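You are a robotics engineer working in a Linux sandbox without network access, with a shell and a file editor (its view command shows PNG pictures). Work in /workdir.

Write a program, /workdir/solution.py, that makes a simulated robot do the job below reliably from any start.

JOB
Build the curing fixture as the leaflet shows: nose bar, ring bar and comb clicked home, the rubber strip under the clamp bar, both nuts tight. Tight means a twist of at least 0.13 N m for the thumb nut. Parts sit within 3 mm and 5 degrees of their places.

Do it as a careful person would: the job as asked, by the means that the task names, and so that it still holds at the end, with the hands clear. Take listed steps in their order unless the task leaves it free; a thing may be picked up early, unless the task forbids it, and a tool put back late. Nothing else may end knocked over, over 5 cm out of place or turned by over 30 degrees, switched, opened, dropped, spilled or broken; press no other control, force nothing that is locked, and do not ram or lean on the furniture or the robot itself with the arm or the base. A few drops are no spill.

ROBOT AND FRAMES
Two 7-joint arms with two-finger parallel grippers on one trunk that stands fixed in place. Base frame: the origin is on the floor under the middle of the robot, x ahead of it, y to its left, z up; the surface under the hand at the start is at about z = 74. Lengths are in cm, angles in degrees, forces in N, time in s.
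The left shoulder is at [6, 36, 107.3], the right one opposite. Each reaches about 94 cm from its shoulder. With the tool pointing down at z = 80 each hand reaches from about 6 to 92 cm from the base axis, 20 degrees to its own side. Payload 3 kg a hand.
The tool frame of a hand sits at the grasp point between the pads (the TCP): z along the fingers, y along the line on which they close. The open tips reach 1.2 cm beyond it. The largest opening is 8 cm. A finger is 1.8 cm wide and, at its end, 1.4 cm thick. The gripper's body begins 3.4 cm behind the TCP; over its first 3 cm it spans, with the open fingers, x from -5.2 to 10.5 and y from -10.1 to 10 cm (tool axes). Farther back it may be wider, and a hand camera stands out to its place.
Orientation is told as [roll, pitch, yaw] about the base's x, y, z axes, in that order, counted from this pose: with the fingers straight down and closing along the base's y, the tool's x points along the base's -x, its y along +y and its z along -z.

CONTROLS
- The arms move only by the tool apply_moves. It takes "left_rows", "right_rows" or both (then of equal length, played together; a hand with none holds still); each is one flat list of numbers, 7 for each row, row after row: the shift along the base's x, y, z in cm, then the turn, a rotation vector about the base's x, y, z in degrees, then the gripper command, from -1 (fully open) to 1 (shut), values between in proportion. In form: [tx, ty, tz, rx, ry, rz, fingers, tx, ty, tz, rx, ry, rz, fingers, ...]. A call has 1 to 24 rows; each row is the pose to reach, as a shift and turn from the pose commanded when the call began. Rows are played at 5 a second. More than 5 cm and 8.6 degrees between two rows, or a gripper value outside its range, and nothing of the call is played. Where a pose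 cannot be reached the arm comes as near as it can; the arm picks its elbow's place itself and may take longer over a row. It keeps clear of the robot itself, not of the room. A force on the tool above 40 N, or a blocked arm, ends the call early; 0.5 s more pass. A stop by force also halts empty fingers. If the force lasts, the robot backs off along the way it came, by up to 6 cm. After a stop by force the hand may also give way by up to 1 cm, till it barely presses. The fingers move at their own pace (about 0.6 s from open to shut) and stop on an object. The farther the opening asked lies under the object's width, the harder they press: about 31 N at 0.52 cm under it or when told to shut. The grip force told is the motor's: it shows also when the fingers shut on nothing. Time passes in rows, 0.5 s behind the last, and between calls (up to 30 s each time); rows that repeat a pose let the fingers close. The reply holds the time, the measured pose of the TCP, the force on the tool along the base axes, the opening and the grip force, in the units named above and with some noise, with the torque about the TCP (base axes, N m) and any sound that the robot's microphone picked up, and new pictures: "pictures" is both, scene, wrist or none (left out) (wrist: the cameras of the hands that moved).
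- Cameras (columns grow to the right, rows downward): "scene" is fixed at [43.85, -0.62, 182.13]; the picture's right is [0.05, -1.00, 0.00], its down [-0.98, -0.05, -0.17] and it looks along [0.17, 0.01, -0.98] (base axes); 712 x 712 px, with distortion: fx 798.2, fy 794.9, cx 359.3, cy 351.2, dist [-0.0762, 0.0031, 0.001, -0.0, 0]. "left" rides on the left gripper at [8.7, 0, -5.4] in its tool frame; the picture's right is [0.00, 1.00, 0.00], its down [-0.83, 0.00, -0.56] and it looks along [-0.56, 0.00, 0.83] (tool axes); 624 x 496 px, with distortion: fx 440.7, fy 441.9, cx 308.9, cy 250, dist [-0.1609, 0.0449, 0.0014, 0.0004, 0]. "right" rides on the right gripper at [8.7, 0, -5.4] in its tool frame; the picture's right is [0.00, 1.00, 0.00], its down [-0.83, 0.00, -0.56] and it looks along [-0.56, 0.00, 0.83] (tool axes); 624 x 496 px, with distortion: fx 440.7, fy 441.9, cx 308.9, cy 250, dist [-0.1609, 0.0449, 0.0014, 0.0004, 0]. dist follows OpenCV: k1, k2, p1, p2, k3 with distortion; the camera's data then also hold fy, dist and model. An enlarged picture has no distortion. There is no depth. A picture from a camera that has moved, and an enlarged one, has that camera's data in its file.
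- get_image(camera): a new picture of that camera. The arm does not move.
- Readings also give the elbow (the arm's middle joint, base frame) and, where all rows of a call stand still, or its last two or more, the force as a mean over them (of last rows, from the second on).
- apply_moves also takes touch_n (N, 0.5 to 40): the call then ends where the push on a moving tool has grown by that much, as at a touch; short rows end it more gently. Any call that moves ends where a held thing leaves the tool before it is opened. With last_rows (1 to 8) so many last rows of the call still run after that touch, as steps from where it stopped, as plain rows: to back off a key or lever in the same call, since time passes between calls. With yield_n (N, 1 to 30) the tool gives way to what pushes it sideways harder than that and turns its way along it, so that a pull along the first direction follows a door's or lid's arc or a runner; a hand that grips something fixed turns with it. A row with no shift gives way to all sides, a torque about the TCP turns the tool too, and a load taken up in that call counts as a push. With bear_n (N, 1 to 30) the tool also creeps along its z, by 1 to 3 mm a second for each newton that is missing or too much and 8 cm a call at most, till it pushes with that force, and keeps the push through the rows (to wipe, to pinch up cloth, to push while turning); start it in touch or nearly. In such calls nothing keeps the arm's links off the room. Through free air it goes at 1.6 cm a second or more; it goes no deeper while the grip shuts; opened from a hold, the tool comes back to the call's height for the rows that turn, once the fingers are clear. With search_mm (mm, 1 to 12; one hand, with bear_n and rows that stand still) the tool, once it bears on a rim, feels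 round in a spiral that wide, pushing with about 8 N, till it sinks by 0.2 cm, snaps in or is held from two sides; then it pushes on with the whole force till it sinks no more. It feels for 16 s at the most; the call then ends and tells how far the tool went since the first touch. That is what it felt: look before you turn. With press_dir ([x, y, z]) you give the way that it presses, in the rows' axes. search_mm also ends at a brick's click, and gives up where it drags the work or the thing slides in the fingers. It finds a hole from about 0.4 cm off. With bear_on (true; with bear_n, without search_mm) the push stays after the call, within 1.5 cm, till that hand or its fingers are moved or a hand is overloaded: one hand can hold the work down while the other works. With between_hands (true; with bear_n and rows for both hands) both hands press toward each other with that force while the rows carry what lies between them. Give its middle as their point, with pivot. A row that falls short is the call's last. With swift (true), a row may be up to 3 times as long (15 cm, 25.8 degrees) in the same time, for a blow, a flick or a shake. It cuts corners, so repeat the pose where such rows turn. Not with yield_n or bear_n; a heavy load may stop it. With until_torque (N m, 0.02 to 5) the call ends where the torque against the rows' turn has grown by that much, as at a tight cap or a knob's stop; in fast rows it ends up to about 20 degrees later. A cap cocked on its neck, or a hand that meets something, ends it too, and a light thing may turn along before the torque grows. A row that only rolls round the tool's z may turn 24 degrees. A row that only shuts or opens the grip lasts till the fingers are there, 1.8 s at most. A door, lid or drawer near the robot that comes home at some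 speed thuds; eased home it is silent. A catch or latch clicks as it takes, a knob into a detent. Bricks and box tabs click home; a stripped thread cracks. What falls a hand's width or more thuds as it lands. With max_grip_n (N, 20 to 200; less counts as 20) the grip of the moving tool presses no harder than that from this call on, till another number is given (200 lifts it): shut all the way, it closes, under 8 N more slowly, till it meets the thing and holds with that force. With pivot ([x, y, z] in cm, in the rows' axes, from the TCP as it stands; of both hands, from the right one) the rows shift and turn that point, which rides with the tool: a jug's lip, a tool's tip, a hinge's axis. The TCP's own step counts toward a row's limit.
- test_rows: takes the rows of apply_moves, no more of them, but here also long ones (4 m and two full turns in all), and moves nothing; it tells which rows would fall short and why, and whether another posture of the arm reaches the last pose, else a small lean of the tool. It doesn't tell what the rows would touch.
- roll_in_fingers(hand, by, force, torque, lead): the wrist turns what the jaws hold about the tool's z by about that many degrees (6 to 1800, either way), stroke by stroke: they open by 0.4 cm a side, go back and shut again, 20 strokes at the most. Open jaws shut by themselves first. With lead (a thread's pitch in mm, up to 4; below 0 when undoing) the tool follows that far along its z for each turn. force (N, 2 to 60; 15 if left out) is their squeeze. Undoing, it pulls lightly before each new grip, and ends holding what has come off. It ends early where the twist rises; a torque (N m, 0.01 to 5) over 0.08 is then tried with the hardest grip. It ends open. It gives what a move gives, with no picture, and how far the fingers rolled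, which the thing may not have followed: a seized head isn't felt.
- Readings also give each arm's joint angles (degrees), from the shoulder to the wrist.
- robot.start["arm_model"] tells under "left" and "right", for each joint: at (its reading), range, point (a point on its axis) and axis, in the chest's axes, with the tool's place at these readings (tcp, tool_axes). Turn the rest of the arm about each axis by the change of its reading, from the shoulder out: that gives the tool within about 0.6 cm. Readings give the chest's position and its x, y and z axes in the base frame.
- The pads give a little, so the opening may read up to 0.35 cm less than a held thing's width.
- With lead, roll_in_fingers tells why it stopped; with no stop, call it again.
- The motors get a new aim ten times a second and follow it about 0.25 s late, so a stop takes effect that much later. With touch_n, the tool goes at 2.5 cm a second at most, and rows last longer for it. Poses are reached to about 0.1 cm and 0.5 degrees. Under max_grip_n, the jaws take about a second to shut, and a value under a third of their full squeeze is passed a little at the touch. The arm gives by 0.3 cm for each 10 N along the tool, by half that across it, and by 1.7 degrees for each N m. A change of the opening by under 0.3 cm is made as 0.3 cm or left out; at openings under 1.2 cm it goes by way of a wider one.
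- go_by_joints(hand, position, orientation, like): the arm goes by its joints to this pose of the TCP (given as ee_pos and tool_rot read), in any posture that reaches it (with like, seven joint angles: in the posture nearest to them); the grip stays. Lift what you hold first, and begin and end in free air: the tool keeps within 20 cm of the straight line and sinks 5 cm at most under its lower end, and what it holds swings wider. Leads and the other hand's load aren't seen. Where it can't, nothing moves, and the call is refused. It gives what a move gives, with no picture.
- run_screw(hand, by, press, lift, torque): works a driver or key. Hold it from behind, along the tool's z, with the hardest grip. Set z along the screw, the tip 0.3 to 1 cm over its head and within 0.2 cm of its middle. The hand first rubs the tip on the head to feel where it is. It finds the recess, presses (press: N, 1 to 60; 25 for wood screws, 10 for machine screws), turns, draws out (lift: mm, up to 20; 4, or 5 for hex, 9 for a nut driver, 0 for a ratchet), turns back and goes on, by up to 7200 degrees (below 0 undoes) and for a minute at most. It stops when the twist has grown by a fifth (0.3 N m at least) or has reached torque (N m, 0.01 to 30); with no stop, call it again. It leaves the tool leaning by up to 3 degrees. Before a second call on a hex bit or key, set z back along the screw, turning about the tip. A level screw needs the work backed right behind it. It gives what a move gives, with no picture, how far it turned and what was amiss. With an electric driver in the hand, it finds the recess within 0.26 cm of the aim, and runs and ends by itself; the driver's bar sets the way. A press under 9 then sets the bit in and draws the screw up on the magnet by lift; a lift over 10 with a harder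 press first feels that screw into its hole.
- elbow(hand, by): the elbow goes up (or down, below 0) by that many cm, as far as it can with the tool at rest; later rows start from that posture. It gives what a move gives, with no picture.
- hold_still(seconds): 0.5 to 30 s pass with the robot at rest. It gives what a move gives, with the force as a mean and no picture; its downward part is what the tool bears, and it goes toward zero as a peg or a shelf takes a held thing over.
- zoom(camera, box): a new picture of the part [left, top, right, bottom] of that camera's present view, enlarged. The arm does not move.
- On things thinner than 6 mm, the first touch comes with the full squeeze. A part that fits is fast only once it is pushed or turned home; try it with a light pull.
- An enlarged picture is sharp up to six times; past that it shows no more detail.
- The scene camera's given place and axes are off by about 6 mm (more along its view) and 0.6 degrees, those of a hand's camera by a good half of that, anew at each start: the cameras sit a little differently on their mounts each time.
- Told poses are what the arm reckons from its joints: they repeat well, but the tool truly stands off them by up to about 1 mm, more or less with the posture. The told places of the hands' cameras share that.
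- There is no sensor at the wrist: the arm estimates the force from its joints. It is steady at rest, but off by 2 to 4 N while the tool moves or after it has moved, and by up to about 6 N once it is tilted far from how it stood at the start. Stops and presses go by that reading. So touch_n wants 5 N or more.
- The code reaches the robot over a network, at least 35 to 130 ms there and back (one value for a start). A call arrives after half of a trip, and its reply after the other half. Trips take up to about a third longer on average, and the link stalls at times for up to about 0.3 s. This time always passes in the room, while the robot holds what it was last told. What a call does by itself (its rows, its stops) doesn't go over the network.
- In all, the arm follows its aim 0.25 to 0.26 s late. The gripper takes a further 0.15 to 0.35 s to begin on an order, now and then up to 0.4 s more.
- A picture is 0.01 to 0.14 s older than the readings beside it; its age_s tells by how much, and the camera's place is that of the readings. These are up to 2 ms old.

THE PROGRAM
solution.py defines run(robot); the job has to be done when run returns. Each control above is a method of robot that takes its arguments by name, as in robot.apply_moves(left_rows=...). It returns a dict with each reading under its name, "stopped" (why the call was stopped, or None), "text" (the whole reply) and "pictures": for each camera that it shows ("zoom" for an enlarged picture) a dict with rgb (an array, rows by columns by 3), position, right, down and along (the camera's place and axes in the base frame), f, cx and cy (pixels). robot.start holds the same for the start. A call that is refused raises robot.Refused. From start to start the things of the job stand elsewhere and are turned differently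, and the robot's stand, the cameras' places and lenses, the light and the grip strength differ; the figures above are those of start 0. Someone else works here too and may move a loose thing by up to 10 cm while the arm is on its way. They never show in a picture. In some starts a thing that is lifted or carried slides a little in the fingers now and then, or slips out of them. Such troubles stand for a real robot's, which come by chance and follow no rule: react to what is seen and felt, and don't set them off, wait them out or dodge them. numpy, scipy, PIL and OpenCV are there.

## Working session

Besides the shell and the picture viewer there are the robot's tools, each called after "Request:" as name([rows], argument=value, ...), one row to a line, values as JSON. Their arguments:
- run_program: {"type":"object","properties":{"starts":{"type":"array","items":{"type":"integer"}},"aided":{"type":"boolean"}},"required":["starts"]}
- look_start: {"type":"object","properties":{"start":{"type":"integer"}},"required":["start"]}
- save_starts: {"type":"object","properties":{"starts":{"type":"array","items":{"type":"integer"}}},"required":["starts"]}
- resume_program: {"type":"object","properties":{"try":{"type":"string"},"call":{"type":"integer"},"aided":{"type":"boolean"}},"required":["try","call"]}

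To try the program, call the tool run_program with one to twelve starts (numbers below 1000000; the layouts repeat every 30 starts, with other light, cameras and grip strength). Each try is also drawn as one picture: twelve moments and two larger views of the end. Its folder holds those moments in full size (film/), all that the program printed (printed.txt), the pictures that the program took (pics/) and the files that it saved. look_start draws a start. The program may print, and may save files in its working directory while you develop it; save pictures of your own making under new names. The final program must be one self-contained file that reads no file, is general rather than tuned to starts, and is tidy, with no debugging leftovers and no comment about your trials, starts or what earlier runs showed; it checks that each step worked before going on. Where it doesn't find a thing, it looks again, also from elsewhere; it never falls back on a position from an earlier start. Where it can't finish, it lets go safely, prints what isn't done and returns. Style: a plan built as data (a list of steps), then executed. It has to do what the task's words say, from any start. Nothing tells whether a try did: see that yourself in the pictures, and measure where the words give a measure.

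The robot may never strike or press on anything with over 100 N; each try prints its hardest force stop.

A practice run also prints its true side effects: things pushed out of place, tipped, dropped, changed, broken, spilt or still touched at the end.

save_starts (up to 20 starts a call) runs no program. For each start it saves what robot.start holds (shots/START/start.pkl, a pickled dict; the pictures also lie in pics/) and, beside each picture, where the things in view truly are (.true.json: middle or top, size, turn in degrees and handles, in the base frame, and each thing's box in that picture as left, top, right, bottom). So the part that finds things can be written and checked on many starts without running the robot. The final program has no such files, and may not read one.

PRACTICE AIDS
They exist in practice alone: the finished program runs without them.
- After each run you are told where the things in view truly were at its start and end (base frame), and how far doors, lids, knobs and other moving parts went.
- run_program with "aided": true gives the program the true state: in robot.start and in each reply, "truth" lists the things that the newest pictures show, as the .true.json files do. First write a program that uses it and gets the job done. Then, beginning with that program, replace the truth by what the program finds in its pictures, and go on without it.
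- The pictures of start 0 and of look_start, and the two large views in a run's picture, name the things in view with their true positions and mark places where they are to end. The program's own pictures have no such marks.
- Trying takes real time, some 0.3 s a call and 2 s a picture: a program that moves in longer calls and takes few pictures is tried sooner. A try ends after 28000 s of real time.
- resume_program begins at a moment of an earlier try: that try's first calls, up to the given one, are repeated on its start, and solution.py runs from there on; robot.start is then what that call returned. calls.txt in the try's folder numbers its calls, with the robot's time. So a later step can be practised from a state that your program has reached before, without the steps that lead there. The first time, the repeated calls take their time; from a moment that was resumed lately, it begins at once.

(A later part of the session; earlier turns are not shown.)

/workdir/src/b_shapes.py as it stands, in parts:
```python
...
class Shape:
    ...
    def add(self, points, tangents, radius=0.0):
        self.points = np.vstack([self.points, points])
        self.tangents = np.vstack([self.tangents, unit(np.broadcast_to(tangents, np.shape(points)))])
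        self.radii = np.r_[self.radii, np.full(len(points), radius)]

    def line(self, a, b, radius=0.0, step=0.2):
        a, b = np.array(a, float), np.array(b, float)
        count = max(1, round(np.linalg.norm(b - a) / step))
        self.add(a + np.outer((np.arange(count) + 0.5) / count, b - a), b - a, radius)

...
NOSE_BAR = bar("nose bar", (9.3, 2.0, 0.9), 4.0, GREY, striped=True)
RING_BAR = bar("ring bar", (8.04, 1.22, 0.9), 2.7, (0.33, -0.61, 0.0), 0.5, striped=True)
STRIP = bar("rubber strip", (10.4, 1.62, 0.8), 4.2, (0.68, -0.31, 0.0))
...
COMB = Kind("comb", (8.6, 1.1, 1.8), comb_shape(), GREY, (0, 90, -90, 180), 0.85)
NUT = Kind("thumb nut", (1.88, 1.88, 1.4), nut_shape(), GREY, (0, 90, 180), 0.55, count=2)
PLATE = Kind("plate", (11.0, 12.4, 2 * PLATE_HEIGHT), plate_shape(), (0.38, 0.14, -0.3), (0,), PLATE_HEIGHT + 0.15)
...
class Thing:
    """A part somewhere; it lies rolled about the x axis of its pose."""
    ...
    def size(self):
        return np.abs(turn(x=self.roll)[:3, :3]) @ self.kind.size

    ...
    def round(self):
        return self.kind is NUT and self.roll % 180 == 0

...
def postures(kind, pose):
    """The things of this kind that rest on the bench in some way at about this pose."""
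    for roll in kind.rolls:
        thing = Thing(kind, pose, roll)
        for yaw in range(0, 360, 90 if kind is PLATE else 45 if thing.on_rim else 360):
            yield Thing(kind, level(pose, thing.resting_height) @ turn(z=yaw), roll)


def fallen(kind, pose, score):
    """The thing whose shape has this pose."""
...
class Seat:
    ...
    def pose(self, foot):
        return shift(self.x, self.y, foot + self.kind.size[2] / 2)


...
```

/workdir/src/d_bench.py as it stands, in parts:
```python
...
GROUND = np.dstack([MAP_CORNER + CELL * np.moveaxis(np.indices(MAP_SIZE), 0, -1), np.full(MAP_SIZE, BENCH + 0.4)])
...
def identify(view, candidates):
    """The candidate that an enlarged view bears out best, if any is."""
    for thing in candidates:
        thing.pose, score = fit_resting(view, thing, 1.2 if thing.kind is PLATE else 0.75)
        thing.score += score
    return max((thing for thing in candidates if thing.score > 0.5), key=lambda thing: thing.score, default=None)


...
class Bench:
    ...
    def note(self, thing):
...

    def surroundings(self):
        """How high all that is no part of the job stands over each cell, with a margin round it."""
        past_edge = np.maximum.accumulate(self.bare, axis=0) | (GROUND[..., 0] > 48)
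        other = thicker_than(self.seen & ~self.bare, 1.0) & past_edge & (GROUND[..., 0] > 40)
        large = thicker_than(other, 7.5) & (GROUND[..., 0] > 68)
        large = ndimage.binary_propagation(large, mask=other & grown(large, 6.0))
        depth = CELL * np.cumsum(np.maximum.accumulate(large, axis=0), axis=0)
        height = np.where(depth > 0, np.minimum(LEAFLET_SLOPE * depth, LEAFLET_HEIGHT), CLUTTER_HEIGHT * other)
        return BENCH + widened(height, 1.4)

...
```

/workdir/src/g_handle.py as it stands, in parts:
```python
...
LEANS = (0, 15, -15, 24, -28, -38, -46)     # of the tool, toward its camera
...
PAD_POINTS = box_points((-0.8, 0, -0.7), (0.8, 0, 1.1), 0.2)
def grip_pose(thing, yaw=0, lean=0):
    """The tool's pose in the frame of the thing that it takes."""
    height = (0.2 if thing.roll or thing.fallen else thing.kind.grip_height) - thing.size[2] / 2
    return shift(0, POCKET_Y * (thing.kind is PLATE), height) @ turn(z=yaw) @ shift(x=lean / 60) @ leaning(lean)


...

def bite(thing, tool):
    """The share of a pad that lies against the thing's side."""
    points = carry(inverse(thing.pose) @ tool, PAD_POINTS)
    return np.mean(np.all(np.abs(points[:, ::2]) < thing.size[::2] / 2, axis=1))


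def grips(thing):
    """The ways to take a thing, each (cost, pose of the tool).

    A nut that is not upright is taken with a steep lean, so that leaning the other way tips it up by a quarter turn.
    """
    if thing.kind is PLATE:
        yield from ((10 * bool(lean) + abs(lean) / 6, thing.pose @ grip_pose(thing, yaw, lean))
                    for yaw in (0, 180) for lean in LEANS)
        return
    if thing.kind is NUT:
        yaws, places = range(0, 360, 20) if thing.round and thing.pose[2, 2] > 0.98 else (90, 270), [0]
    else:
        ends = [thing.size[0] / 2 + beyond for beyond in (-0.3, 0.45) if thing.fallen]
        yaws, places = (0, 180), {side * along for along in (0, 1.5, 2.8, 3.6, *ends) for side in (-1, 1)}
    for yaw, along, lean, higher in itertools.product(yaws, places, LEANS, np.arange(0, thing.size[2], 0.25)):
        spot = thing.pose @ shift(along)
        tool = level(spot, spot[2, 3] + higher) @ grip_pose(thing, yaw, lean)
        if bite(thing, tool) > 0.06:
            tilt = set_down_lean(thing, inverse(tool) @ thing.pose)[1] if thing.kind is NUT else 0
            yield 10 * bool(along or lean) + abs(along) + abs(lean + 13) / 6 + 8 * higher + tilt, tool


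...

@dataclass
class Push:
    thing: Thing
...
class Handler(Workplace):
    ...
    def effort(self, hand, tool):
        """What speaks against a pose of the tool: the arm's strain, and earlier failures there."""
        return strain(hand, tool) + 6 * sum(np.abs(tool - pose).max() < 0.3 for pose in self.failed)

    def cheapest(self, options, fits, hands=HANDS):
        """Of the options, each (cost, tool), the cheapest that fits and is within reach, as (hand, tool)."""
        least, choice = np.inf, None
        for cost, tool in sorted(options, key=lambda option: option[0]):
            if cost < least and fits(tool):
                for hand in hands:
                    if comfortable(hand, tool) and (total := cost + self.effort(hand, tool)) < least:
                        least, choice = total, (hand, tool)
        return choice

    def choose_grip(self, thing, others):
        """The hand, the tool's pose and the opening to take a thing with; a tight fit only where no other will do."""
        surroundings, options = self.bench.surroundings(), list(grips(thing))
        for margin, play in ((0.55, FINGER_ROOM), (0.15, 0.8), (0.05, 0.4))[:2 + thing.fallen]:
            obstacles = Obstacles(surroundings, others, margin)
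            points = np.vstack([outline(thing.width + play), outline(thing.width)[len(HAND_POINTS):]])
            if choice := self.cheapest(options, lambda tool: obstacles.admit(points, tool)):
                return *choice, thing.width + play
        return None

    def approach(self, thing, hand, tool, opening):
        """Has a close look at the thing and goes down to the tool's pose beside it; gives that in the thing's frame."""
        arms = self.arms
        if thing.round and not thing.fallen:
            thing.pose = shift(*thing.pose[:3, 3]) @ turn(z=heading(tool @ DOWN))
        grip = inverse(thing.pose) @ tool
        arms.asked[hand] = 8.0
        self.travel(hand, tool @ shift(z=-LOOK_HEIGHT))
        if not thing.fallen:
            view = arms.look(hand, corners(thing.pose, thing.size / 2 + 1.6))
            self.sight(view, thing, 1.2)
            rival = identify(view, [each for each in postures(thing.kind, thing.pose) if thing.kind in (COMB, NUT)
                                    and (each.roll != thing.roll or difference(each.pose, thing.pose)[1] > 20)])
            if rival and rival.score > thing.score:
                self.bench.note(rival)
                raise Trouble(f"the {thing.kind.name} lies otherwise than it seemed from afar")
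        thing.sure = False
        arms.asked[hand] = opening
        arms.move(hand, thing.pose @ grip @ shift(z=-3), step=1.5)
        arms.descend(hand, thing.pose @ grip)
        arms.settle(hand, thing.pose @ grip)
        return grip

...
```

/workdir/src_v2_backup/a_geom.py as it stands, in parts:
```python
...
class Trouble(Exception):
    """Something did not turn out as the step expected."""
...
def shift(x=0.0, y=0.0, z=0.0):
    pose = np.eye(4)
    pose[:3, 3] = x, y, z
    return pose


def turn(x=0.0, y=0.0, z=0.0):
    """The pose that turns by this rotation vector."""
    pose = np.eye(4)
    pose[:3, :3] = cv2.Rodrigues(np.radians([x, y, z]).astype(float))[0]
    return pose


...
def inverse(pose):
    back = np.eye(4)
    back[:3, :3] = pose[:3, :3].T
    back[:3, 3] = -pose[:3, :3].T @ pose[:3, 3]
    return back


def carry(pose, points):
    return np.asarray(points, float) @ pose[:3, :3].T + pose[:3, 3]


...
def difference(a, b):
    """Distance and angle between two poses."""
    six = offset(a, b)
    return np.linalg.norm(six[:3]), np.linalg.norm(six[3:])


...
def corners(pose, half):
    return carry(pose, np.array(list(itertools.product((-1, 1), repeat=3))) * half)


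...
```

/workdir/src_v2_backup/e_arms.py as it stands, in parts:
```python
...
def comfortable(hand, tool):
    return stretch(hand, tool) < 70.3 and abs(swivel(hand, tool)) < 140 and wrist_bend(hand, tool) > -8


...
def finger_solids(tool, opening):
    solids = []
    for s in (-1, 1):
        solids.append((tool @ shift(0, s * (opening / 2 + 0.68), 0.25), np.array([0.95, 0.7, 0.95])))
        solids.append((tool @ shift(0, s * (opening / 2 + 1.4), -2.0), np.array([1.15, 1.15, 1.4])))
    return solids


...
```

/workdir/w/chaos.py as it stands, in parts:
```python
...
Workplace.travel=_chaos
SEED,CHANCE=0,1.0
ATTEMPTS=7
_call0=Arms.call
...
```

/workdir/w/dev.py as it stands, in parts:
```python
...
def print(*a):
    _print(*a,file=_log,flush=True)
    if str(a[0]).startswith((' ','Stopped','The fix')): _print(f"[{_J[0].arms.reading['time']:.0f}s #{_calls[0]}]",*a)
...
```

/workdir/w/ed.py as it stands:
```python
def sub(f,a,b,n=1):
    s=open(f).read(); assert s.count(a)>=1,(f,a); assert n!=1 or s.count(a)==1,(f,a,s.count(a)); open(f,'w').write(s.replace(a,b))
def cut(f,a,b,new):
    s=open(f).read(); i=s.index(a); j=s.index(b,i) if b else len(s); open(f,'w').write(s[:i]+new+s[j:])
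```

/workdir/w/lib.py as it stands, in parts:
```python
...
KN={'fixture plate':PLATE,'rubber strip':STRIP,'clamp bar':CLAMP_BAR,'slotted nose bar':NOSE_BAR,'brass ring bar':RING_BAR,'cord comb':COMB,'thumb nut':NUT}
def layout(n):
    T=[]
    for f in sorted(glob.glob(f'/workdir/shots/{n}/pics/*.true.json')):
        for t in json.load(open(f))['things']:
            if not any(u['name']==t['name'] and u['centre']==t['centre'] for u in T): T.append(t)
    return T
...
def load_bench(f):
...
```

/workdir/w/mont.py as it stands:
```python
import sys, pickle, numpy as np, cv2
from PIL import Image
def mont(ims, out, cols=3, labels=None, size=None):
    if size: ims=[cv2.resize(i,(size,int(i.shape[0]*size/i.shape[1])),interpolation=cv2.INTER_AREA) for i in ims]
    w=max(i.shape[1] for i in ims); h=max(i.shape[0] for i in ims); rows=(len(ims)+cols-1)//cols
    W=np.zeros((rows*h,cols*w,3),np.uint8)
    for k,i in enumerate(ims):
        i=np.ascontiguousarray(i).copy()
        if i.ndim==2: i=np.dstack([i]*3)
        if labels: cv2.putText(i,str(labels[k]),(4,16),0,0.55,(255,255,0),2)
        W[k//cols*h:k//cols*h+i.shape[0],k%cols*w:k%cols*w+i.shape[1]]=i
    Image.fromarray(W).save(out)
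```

```bash
cd /workdir; awk '/CHAOS drops thumb/{f=1} f' runs/042_start166/log.txt | grep -v 'torque\|stroke' | cut -c1-200 | head -90
```

```text
 CHAOS drops thumb nut back 1.1 (-3.50,-5.46,5.76 h18.2)
  the thumb nut slipped out of the right hand
  [921s #527] note thumb nut 0 0.00 (44.02,-5.78,74.70 h-161.6) False
  [930s #530] look_over 47 0
  [934s #533] note plate 0 0.87 (47.51,-0.29,76.70 h0.1) True
  [934s #534] note thumb nut 180 0.97 (44.53,-9.10,74.70 h90.0) True
  [934s #534] approach thumb nut  right [   0.      0.      1.05   -0.     -0.   -140.  ] open 3.28 -9 54.6
  [942s #536] sight thumb nut 0 0.87 (67.89,-31.43,74.70 h40.0) moved [-0.26  0.1  -0.  ] o052
  [949s #541] take right thumb nut w 1.76 pose [ 0.02  0.05 -1.05  0.   -0.    0.  ] seen-pose [-0.11  0.    0.07 -0.01 -0.07 -0.  ] True [0.93] roll 0 stripes 1.0
  [951s #544] apply_moves right {} pos [67.84, -31.35, 82.5] F [-0.2, -0.8, -1.5] w 0.0   stopped in row 1 (right hand): the held thing left the tool; the commanded pose is now the
  the thumb nut slipped out of the right hand
  [951s #544] note thumb nut 0 0.00 (67.82,-31.30,74.70 h39.9) False
  [955s #546] look_over 48 0
  [959s #549] note plate 0 0.86 (47.48,-0.27,76.70 h0.0) True
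  [959s #549] look_over 68 -31
  [966s #552] note thumb nut 90 0.76 (69.77,-31.94,74.94 h14.8) True
  [966s #552] approach thumb nut  left [ -0.1    0.     0.98 -70.33   0.   165.69] open 3.28 5 65.6
  [975s #556] sight thumb nut 180 0.99 (44.63,-8.95,74.70 h-90.0) moved [-0.14  0.1   0.  ] o053
  [983s #562] take left thumb nut w 1.69 pose [  0.63   0.    -0.74  -0.   -46.     0.  ] seen-pose () False [0.4] roll 180 stripes 1.0
  [984s #563] put_down left thumb nut (38.76,-15.96,75.76 h30.0)
  [999s #569] note thumb nut 180 0.00 (37.92,-16.35,74.70 h-150.8) False
  [1000s #570] look_over 38 -16
  [1010s #576] note thumb nut 90 0.87 (38.08,-16.36,74.94 h-62.6) True
  [1010s #576] approach thumb nut  right [  0.    -0.09   0.72  18.82 -18.82  88.56] open 3.28 56 58.5
  [1016s #577] POSTURE right [-23.6, 41.8, 22.3, 97.4, 9.6, 52.2, -117.0] [31.8, -43.89, 125.69] [70.73, -35.35, 83.45]
  [1016s #578] sight thumb nut 90 0.88 (69.77,-32.07,74.94 h18.3) moved [-0.04 -0.13  3.49] o054
  [1016s #578] note thumb nut 90 0.89 (69.80,-32.06,74.94 h15.8) True
  the thumb nut lies otherwise than it seemed from afar
  [1022s #580] look_over 47 0
  [1026s #583] note plate 0 0.86 (47.47,-0.29,76.70 h0.1) True
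  [1026s #583] approach thumb nut  left [  0.    -0.1    0.74  35.95  35.95 -84.69] open 3.28 -49 55.7
  [1040s #588] sight thumb nut 90 0.63 (38.28,-16.27,74.94 h-65.9) moved [ 0.01  0.22 -3.35] o055
  [1046s #592] take left thumb nut w 1.71 pose [  0.51   0.    -0.63 -35.95 -35.95  84.69] seen-pose () False [0.5] roll 90 stripes 1.0
  [1047s #593] put_down left thumb nut (38.62,-16.04,75.76 h30.0)
  [1060s #599] note thumb nut 90 0.00 (38.01,-16.42,74.94 h-60.3) False
  [1061s #600] look_over 38 -16
  [1071s #606] note thumb nut 0 0.77 (38.21,-16.45,74.70 h90.0) True
  [1071s #606] approach thumb nut  right [  0.    -0.1    0.74  35.95  35.95 -84.69] open 3.28 -123 62.1
  [1077s #607] POSTURE right [-19.1, 52.6, 9.6, 80.2, 33.0, 75.1, 45.7] [34.8, -44.59, 119.98] [71.46, -37.93, 81.58]
  [1077s #608] sight thumb nut 90 0.82 (69.81,-31.93,74.94 h17.8) moved [0.05 0.13 2.  ] o056
  [1080s #609] POSTURE right [-16.6, 54.5, 10.5, 83.0, 33.5, 70.0, 44.0] [35.61, -43.32, 119.01] [70.47, -34.14, 77.77]
  [1086s #614] take right thumb nut w 1.69 pose [  0.43   0.    -0.55 -35.95 -35.95  84.69] seen-pose () False [0.56] roll 90 stripes 1.0
  [1087s #615] put_down right thumb nut (60.40,-13.82,75.76 h-90.0)
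  [1098s #617] POSTURE right [-31.1, 49.6, 46.0, 121.1, -26.8, 20.8, -62.4] [32.9, -45.3, 123.42] [60.37, -13.85, 78.2]
  [1104s #620] note thumb nut 90 0.00 (60.43,-13.20,74.94 h-180.0) False
  [1105s #621] look_over 60 -13
  [1111s #625] note thumb nut 0 0.85 (60.36,-13.52,74.70 h90.0) True
  [1111s #625] approach thumb nut  left [  0.     0.     1.05   0.    -0.   160.  ] open 3.28 -7 53.9
  [1121s #628] sight thumb nut 0 0.88 (38.34,-16.35,74.70 h-110.0) moved [-0.14  0.08 -0.  ] o057
  [1129s #635] take left thumb nut w 1.71 pose [ 0.07 -0.03 -1.05  0.    0.   -0.  ] seen-pose [-0.21 -0.01  0.14  0.04  0.15  0.  ] True [0.92] roll 0 stripes 0.0
  [1134s #640] load thumb nut True [0.09, 0.87] corr [ 0.06  0.01 -0.32 -0.04  0.29 -0.08] o058
  [1134s #640] sight plate 0 0.84 (47.60,-0.07,76.70 h0.2) moved [0.13 0.22 0.18] o059
  [1137s #644] load thumb nut True [0.12, 0.88] corr [-0.02 -0.01 -0.01 -0.06  0.23  0.01] o060
  [1137s #644] sight plate 0 0.84 (47.59,-0.07,76.70 h0.3) moved [-0.02 -0.   -0.02] o061
  [1140s #647] lower left (43.52,-4.72,80.92 h48.6) mouth 0.32
  [1142s #648] apply_moves left {'bear_n': 10} pos [43.55, -4.85, 80.75] F [-4.4, 1.4, 11.2] w 1.69   
  [1142s #648] lowered to [-0.08  0.11  0.17 -0.2  -0.18 -0.29]
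  [1144s #650] note thumb nut 0 0.00 (43.46,-4.93,79.38 h-131.2) False
  [1147s #653] sight plate 0 0.70 (47.71,-0.13,76.70 h0.5) moved [ 0.11 -0.06  0.22] o062
  [1147s #653] seat thumb nut foot 2.143 [0.91]
  [1147s #653] step ended 
run the first nut down
  [1149s #655] sight plate 0 0.74 (47.69,-0.08,76.70 h0.6) moved [-0.02  0.04  0.04] o063
  [1149s #655] seat thumb nut foot 2.139 [0.87]
  [1227s #666] sight plate 0 0.68 (47.52,0.09,76.70 h-3.8) moved [-0.19  0.17 -4.28] o064
  [1227s #666] seat thumb nut foot 1.901 [0.91]
  [1301s #674] step ended 
set the second nut on its stud
  [1301s #674] approach thumb nut  right [  0.     0.     1.05  -0.    -0.   -20.  ] open 3.28 3 51.2
  [1312s #679] sight thumb nut 0 0.80 (60.25,-13.53,74.70 h70.0) moved [-0.04  0.1   0.  ] o065
  [1318s #684] take right thumb nut w 1.8 pose [ 0.02  0.09 -1.05 -0.    0.    0.  ] seen-pose [-0.05  0.    0.03 -0.06  0.1   0.  ] True [0.95] roll 0 stripes 0.0
  [1323s #689] load thumb nut True [0.28, 0.93] corr [-0.   -0.01 -0.27 -0.07  0.6  -0.08] o066
  [1323s #689] sight plate 0 0.86 (47.17,0.02,76.70 h-7.5) moved [-0.35 -0.09 -3.59] o067
  [1326s #693] load thumb nut True [0.18, 0.94] corr [ 0.02 -0.04  0.    0.02  0.11  0.01] o068
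  [1326s #693] sight plate 0 0.75 (47.22,0.02,76.70 h-7.5) moved [ 0.06  0.04 -0.08] o069
  [1329s #696] lower right (50.72,-5.30,80.84 h-145.6) mouth 0.32
  [1331s #697] apply_moves right {'bear_n': 10} pos [50.73, -5.15, 80.81] F [-3.0, -2.5, 10.9] w 1.76   
  [1331s #697] lowered to [-0.09  0.11  0.03 -0.35 -0.4   0.25]
  [1333s #699] note thumb nut 0 0.00 (50.76,-5.07,79.50 h34.0) False
  [1337s #702] sight plate 0 0.86 (47.19,0.11,76.70 h-7.5) moved [-0.03  0.13  0.05] o070
  [1337s #702] seat thumb nut foot 2.139 [0.97]
  [1337s #702] step ended 
run the second nut down
  [1343s #704] UNWOUND right [11.5, -2.6, -12.5, 126.3, -1.0, 56.7, -0.4]
  [1349s #707] sight plate 0 0.73 (47.36,0.26,76.70 h-7.3) moved [0.15 0.17 0.27] o071
  [1349s #707] seat thumb nut foot 2.127 [0.94]
  [1427s #717] sight plate 0 0.73 (47.30,0.32,76.70 h-8.5) moved [-0.07  0.07 -1.23] o072
  [1427s #717] seat thumb nut foot 1.886 [0.96]
  [1500s #725] step ended 
tighten the first nut
```

```bash
cd /workdir; grep -l LEANT runs/*/log.txt; grep -h -B3 LEANT runs/*/log.txt | cut -c1-260 | head -30; grep -h POSTURE runs/03[346]*/log.txt runs/042*/log.txt | awk -F'[][]' '{print $6}' | awk -F, '{if ($2<-43) print}' | sort -t, -k2 -n | head -20
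```

```text
runs/021_start7/log.txt
  [132s #95] step ended 
lay the ring bar on its pins
  [132s #95] grip ring bar None None
 LEANT ['the right forearm leant on something, up to 68 N']
  [136s #96] POSTURE right [48.5, -29.9, -41.2, 147.7, -23.4, 57.9, 23.8] [3.2, -47.39, 137.79] [46.0, -32.01, 103.07]
  [136s #96] apply_moves right {} pos [46.0, -32.01, 103.07] F [1.2, -1.1, -4.0] w 0.0   stopped in row 14 (right hand): the arm was blocked; the commanded pose is now the measure
  the right arm was stopped: stopped in row 14 (right hand): the arm was blocked; the commanded pose is now the measured one
 LEANT ['the right forearm leant on something, up to 39 N']
  [138s #97] POSTURE right [46.4, -32.9, -40.5, 147.6, -24.4, 60.8, 22.6] [1.7, -48.3, 137.19] [45.44, -33.57, 104.44]
  [138s #97] apply_moves right {} pos [45.44, -33.57, 104.44] F [-0.8, -1.0, -0.1] w 0.0   stopped in row 4 (right hand): the arm was blocked; the commanded pose is now the measured
  the right arm was stopped: stopped in row 4 (right hand): the arm was blocked; the commanded pose is now the measured one
 LEANT ['the right forearm leant on something, up to 33 N']
  [140s #98] apply_moves right {} pos [45.32, -33.83, 104.58] F [-0.1, -0.1, 0.2] w 0.0   stopped in row 3 (right hand): the arm was blocked; the commanded pose is now the measured
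  the right arm was stopped: stopped in row 3 (right hand): the arm was blocked; the commanded pose is now the measured one
 LEANT ['the right forearm leant on something, up to 44 N']
32.9, -45.3, 123.42
34.8, -44.59, 119.98
31.8, -43.89, 125.69
35.61, -43.32, 119.01
```

View /workdir/runs/042_start166/film.png

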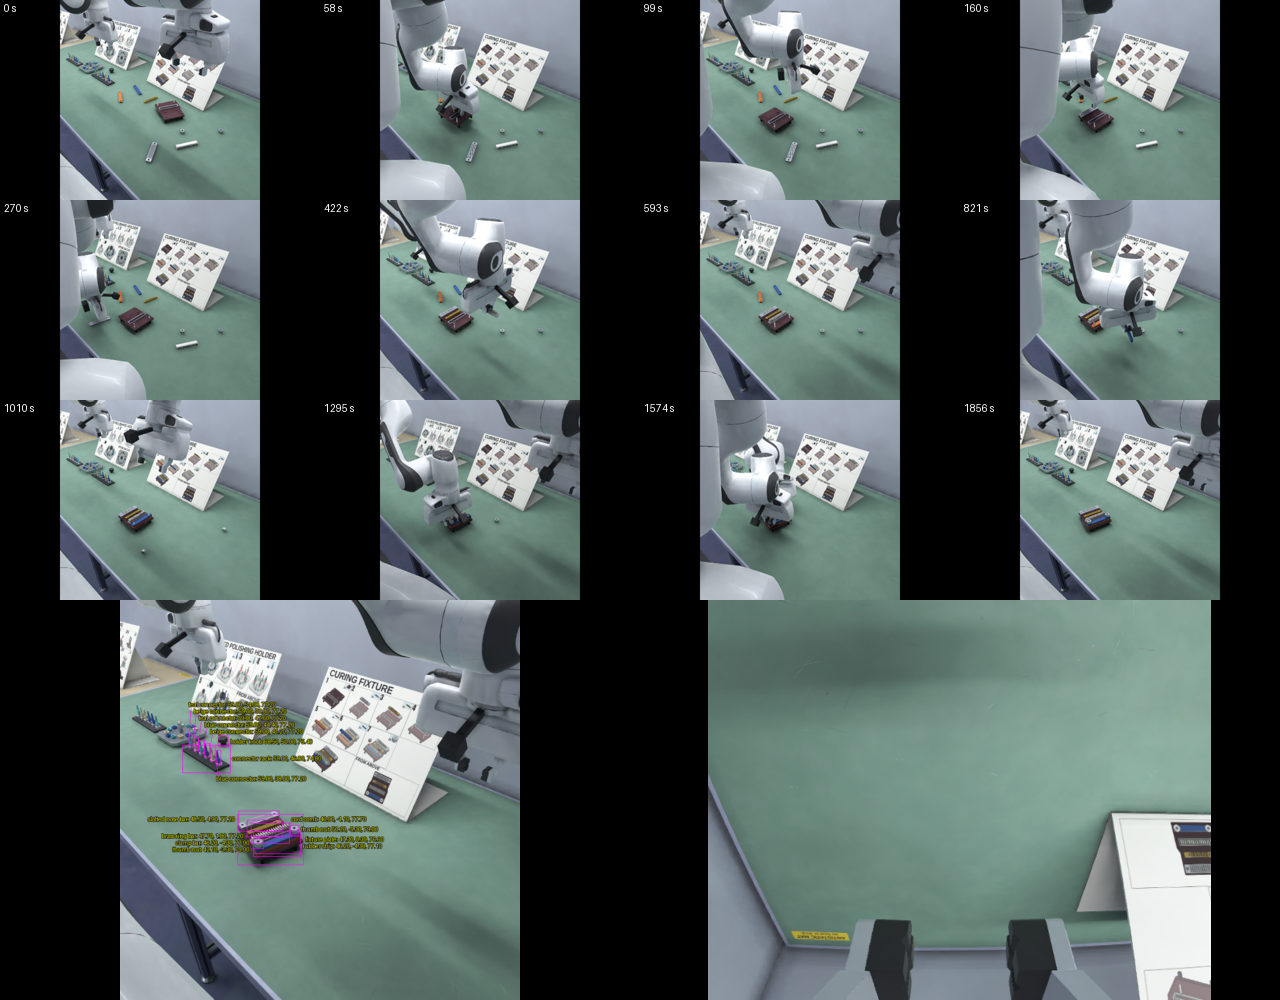

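```bash
cd /workdir/w; cat > wall.py <<'EOF'
from lib import *
done={}
for d in sorted(glob.glob('/workdir/runs/0[234]*_start*')):
    n=int(d.split('start')[-1]); fs=sorted(glob.glob(d+'/state*.pkl'))
    if not fs or n%30 in done: continue
    try: b,_=load_bench(fs[-1])
    except Exception as e: continue
    rows=slice(int((55-22)/.2),int((70-22)/.2))
    y=GROUND[0,:,1]; bare=b.bare[rows].mean(0)>.5; seen=b.seen[rows].mean(0)>.5
    L=layout(n%30); ys=[t['centre'][1] for t in L if t['name'] in KN]
    done[n%30]=(round(y[bare].min(),1),round(y[seen].min(),1),round(min(ys),1) if ys else None)
for k in sorted(done): print(k,[float(x) if x else x for x in done[k]],end=' | ')
EOF
python3 wall.py; grep -n "wall" -r ../src | head
```

```text
0 [-62.0, -66.0, -29.1] | 1 [-61.6, -61.6, -23.4] | 2 [-56.8, -66.0, -21.5] | 3 [-66.0, -66.0, -29.3] | 4 [-61.8, -61.8, -32.6] | 5 [-61.6, -61.6, -34.1] | 6 [-61.4, -61.4, -23.5] | 7 [-57.4, -66.0, -25.1] | 8 [-62.2, -66.0, -16.7] | 9 [-61.4, -61.4, -24.9] | 10 [-61.6, -61.6, -23.0] | 11 [-62.2, -62.2, -44.0] | 12 [-61.4, -61.4, -33.9] | 13 [-66.0, -66.0, -39.5] | 14 [-61.6, -61.6, -30.7] | 15 [-61.4, -61.4, -33.8] | 16 [-61.6, -61.6, -31.4] | 17 [-57.0, -61.6, -11.2] | 18 [-61.6, -61.6, -17.4] | 19 [-61.4, -61.4, -23.7] | 20 [-66.0, -66.0, -19.6] | 21 [-61.4, -61.4, -28.0] | 22 [-66.0, -66.0, -18.8] | 23 [-61.4, -61.4, -15.5] | 24 [-61.6, -61.6, -19.8] | 25 [-61.6, -61.6, -36.0] | 26 [-61.4, -61.4, -18.0] | 27 [-61.4, -61.4, -26.5] | 28 [-61.6, -61.6, -22.8] | 29 [-61.6, -61.6, -29.6] | 
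```

```bash
cd /workdir; cat > /tmp/e3.py <<'EOF'
import sys; sys.path.insert(0,'w')
from ed import *
G='src/g_handle.py'
cut(G,'def bite(','def grips(','''def bites(thing, tool):
    """Whether enough of a pad lies against the thing's side; a nut's side touches it along a line."""
    points = carry(inverse(thing.pose @ turn(x=thing.roll)) @ tool, PAD_POINTS)
    if thing.kind is NUT:
        return np.sum((np.hypot(*points.T[:2]) < 0.15) & (np.abs(points[:, 2] - 0.2) < 0.45)) >= 3
    return np.sum(np.all(np.abs(points) < np.divide(thing.kind.size, 2), axis=1)) >= 6


''')
sub(G,'if bite(thing, tool) > 0.06:','if bites(thing, tool):')
cut(G,'            rival = identify(view, [each','        thing.sure = False\n        arms.asked[hand] = opening','''            rival = thing.kind in (COMB, NUT) and identify(view, list(postures(thing.kind, thing.pose)))
            if rival and rival.score > thing.score and (rival.roll != thing.roll or difference(rival.pose, thing.pose)[1] > 20):
                self.bench.note(rival)
                raise Trouble(f"the {thing.kind.name} lies otherwise than it seemed from afar")
''')
cut(G,'        least, choice = np.inf, None','    def choose_grip(','''        least, choice, wall = np.inf, None, self.bench.right_end()
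        for cost, tool in sorted(options, key=lambda option: option[0]):
            if cost < least and fits(tool):
                for hand in hands:
                    total = cost + self.effort(hand, tool) + crowding(hand, tool, wall)
                    if total < least and comfortable(hand, tool):
                        least, choice = total, (hand, tool)
        return choice

''')
sub(G,'''@dataclass
class Push:''','''def crowding(hand, tool, wall):
    """How near a pose brings the arm to a wall on the right: by its wrist, or by a lean that swings its elbow out."""
    return 5 * max(0, wall + 16 - carry(tool, (0, 0, -20.7))[1]) + 6 * max(0, tool[1, 2]) * (hand == "right")


@dataclass
class Push:''')
sub('src/d_bench.py','''    def surroundings(self):''','''    def right_end(self):
        """The least y at which the top was seen bare; a wall may stand there."""
        return GROUND[0, self.bare.sum(0) > 60, 1].min()

    def surroundings(self):''')
EOF
python3 /tmp/e3.py; cd w; cat > t.py <<'EOF'
from lib import *
for th in [Thing(NUT,shift(z=74.7)),Thing(NUT,shift(z=74.94),90),Thing(NUT,shift(z=74.7),180),fallen(NUT,shift(z=77.7)@turn(x=51),1),fallen(NUT,shift(z=77.7)@turn(x=130),1),fallen(NUT,shift(z=77.7)@turn(x=20),1),Thing(RING_BAR,shift(z=74.45)),Thing(STRIP,shift(z=74.4)),Thing(COMB,shift(z=74.55),90),fallen(RING_BAR,shift(z=77.3)@turn(x=80),1),fallen(NOSE_BAR,shift(z=77.3)@turn(x=30),1)]:
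    g=sorted(grips(th),key=lambda o:o[0]); seen={}
    for c,t in g:
        lean=round(np.degrees(np.arcsin(-t[2,0]))); lo=min(corners(*s)[:,2].min() for s in finger_solids(t,1))-th.pose[2,3]
        seen.setdefault(lean,[]).append(round(float(lo),2))
    print(th.kind.name,th.roll,len(g),round(g[0][0],1),{k:(min(v),max(v)) for k,v in seen.items()})
done=set()
for d in sorted(glob.glob('/workdir/runs/0[234]*_start*')):
    n=int(d.split('start')[-1]); fs=sorted(glob.glob(d+'/state*.pkl'))
    if not fs or n%30 in done: continue
    try: b,_=load_bench(fs[0])
    except Exception: continue
    done.add(n%30); print(n%30,round(b.right_end(),1),end=' | ')
EOF
python3 t.py
```

```text
thumb nut 0 198 2.2 {0: (-0.15, 0.1), -15: (-0.16, -0.16), -28: (-0.17, 0.08), -38: (-0.18, 0.07), 15: (-0.16, -0.16), -46: (-0.19, 0.06), 24: (-0.17, -0.17)}
thumb nut 90 42 35.5 {-46: (-0.78, -0.28), 24: (-0.76, -0.26), -38: (-0.77, -0.27), 15: (-0.75, -0.25), 0: (-0.74, 0.01), -28: (-0.76, -0.26), -15: (-0.75, -0.25)}
thumb nut 180 180 125.5 {-46: (-0.54, -0.29), 24: (-0.52, -0.52), -38: (-0.53, -0.28), 15: (-0.51, -0.51), 0: (-0.5, -0.5), -28: (-0.52, -0.27), -15: (-0.51, -0.51)}
thumb nut 90 49 7.2 {0: (-0.74, 0.01), -28: (-0.76, -0.01), -38: (-0.77, -0.27), 15: (-0.75, -0.0), -46: (-0.78, -0.03), 24: (-0.76, -0.01), -15: (-0.75, -0.0)}
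thumb nut 90 38 75.5 {-46: (-0.78, -0.28), 24: (-0.76, -0.26), -38: (-0.77, -0.27), 15: (-0.75, -0.25), 0: (-0.74, -0.24), -28: (-0.76, -0.26), -15: (-0.75, -0.25)}
thumb nut 0 44 2.2 {0: (-0.5, 0.25), -15: (-0.51, -0.01), -28: (-0.52, -0.02), -38: (-0.53, -0.03), 15: (-0.51, -0.01), -46: (-0.54, -0.04), 24: (-0.52, -0.02)}
ring bar 0 68 2.2 {0: (0.05, 0.3), -15: (0.04, 0.04), 15: (0.04, 0.04), 24: (0.03, 0.03)}
rubber strip 0 112 2.2 {0: (-0.15, 0.1), -15: (-0.16, -0.16), -28: (-0.17, -0.17), -38: (-0.18, -0.18), 15: (-0.16, -0.16), -46: (-0.19, -0.19), 24: (-0.17, -0.17)}
comb 90 266 2.2 {0: (-0.35, 0.4), -15: (-0.36, 0.14), -28: (-0.37, -0.12), -38: (-0.38, -0.13), 15: (-0.36, 0.14), -46: (-0.39, -0.14), 24: (-0.37, 0.13)}
ring bar 90 428 2.2 {0: (-0.41, 0.34), -15: (-0.42, 0.08), -28: (-0.43, 0.07), -38: (-0.44, 0.06), 15: (-0.42, 0.08), -46: (-0.45, 0.05), 24: (-0.43, 0.07)}
nose bar 0 284 2.2 {0: (-0.25, 0.25), -15: (-0.26, -0.01), -28: (-0.27, -0.02), -38: (-0.28, -0.03), 15: (-0.26, -0.01), -46: (-0.29, -0.04), 24: (-0.27, -0.02)}
3 -66.0 | 7 -57.0 | 0 -62.6 | 11 -66.0 | 20 -66.0 | 28 -66.0 | 8 -62.2 | 1 -62.2 | 10 -66.0 | 12 -66.0 | 13 -66.0 | 14 -66.0 | 15 -66.0 | 16 -66.0 | 2 -57.0 | 4 -66.0 | 5 -66.0 | 6 -66.0 | 9 -61.6 | 17 -57.0 | 18 -62.0 | 19 -66.0 | 21 -66.0 | 22 -66.0 | 23 -62.2 | 24 -62.6 | 25 -66.0 | 26 -63.2 | 27 -66.0 | 29 -66.0 | 
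```

```bash
cd /workdir; cat > /tmp/e4.py <<'EOF'
import sys; sys.path.insert(0,'w')
from ed import *
G='src/g_handle.py'
sub(G,'''    """The tool's pose in the frame of the thing that it takes."""
    height = (0.2 if thing.roll or thing.fallen else thing.kind.grip_height) - thing.size[2] / 2
''','''    """The tool's pose in the frame of the thing that it takes; deep where that grip is not the one to build with."""
    deep = thing.kind is not PLATE and (lean or thing.roll or thing.fallen)
    height = (0.25 if deep else thing.kind.grip_height) - thing.size[2] / 2
''')
cut(G,'''    if thing.kind is PLATE:
        yield from ((10 * bool''','''        spot = thing.pose @ shift(along)''','''    yaws, places = (0, 180), [0]
    if thing.kind is NUT:
        yaws = range(0, 360, 20) if thing.round and thing.pose[2, 2] > 0.98 else (90, 270)
    elif thing.kind is not PLATE:
        ends = [thing.size[0] / 2 + beyond for beyond in (-0.3, 0.45) if thing.fallen]
        places += [side * along for along in (1.5, 2.8, 3.6, *ends) for side in (-1, 1)]
    raises = [0] if thing.kind is PLATE else np.arange(0, thing.size[2], 0.25)
    for yaw, along, lean, higher in itertools.product(yaws, places, LEANS, raises):
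''')
EOF
python3 /tmp/e4.py; sed -i 's/^SEED,CHANCE=0,1.0/SEED,CHANCE=1,1.0/; s/^ATTEMPTS=7/ATTEMPTS=9/' w/chaos.py; w/build.sh w/dev.py w/chaos.py; cd w; python3 t.py | head -11
```

```text
2178 solution.py
thumb nut 0 324 2.2 {0: (-0.15, 0.1), -15: (-0.46, -0.21), -28: (-0.47, 0.03), -38: (-0.48, 0.02), 15: (-0.46, -0.21), -46: (-0.49, 0.01), 24: (-0.47, 0.03)}
thumb nut 90 39 35.5 {-46: (-0.73, -0.23), 24: (-0.71, -0.21), -38: (-0.72, -0.22), 15: (-0.7, -0.2), 0: (-0.69, -0.19), -28: (-0.71, -0.21), -15: (-0.7, -0.2)}
thumb nut 180 162 125.5 {-46: (-0.49, -0.24), 24: (-0.47, -0.47), -38: (-0.48, -0.23), 15: (-0.46, -0.46), 0: (-0.45, -0.45), -28: (-0.47, -0.47), -15: (-0.46, -0.46)}
thumb nut 90 48 7.2 {0: (-0.69, 0.06), -28: (-0.71, -0.21), -38: (-0.72, -0.22), 15: (-0.7, 0.05), -46: (-0.73, 0.02), 24: (-0.71, 0.04), -15: (-0.7, 0.05)}
thumb nut 90 32 75.5 {-46: (-0.73, -0.48), 24: (-0.71, -0.46), -38: (-0.72, -0.22), 15: (-0.7, -0.45), 0: (-0.69, -0.19), -28: (-0.71, -0.21), -15: (-0.7, -0.45)}
thumb nut 0 41 2.2 {0: (-0.45, 0.3), -15: (-0.46, 0.04), -28: (-0.47, -0.22), -38: (-0.48, 0.02), 15: (-0.46, 0.04), -46: (-0.49, 0.01), 24: (-0.47, 0.03)}
ring bar 0 152 2.2 {0: (0.05, 0.3), -15: (-0.21, 0.04), -28: (-0.22, -0.22), -38: (-0.23, -0.23), 15: (-0.21, 0.04), -46: (-0.24, -0.24), 24: (-0.22, 0.03)}
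rubber strip 0 112 2.2 {0: (-0.15, 0.1), -15: (-0.16, -0.16), -28: (-0.17, -0.17), -38: (-0.18, -0.18), 15: (-0.16, -0.16), -46: (-0.19, -0.19), 24: (-0.17, -0.17)}
comb 90 238 2.2 {0: (-0.3, 0.2), -15: (-0.31, 0.19), -28: (-0.32, -0.07), -38: (-0.33, -0.08), 15: (-0.31, 0.19), -46: (-0.34, -0.09), 24: (-0.32, -0.07)}
ring bar 90 410 2.2 {0: (-0.36, 0.39), -15: (-0.37, 0.13), -28: (-0.38, 0.12), -38: (-0.39, 0.11), 15: (-0.37, 0.13), -46: (-0.4, 0.1), 24: (-0.38, 0.12)}
nose bar 0 266 2.2 {0: (-0.2, 0.3), -15: (-0.21, 0.04), -28: (-0.22, 0.03), -38: (-0.23, 0.02), 15: (-0.21, 0.04), -46: (-0.24, 0.01), 24: (-0.22, 0.03)}
```

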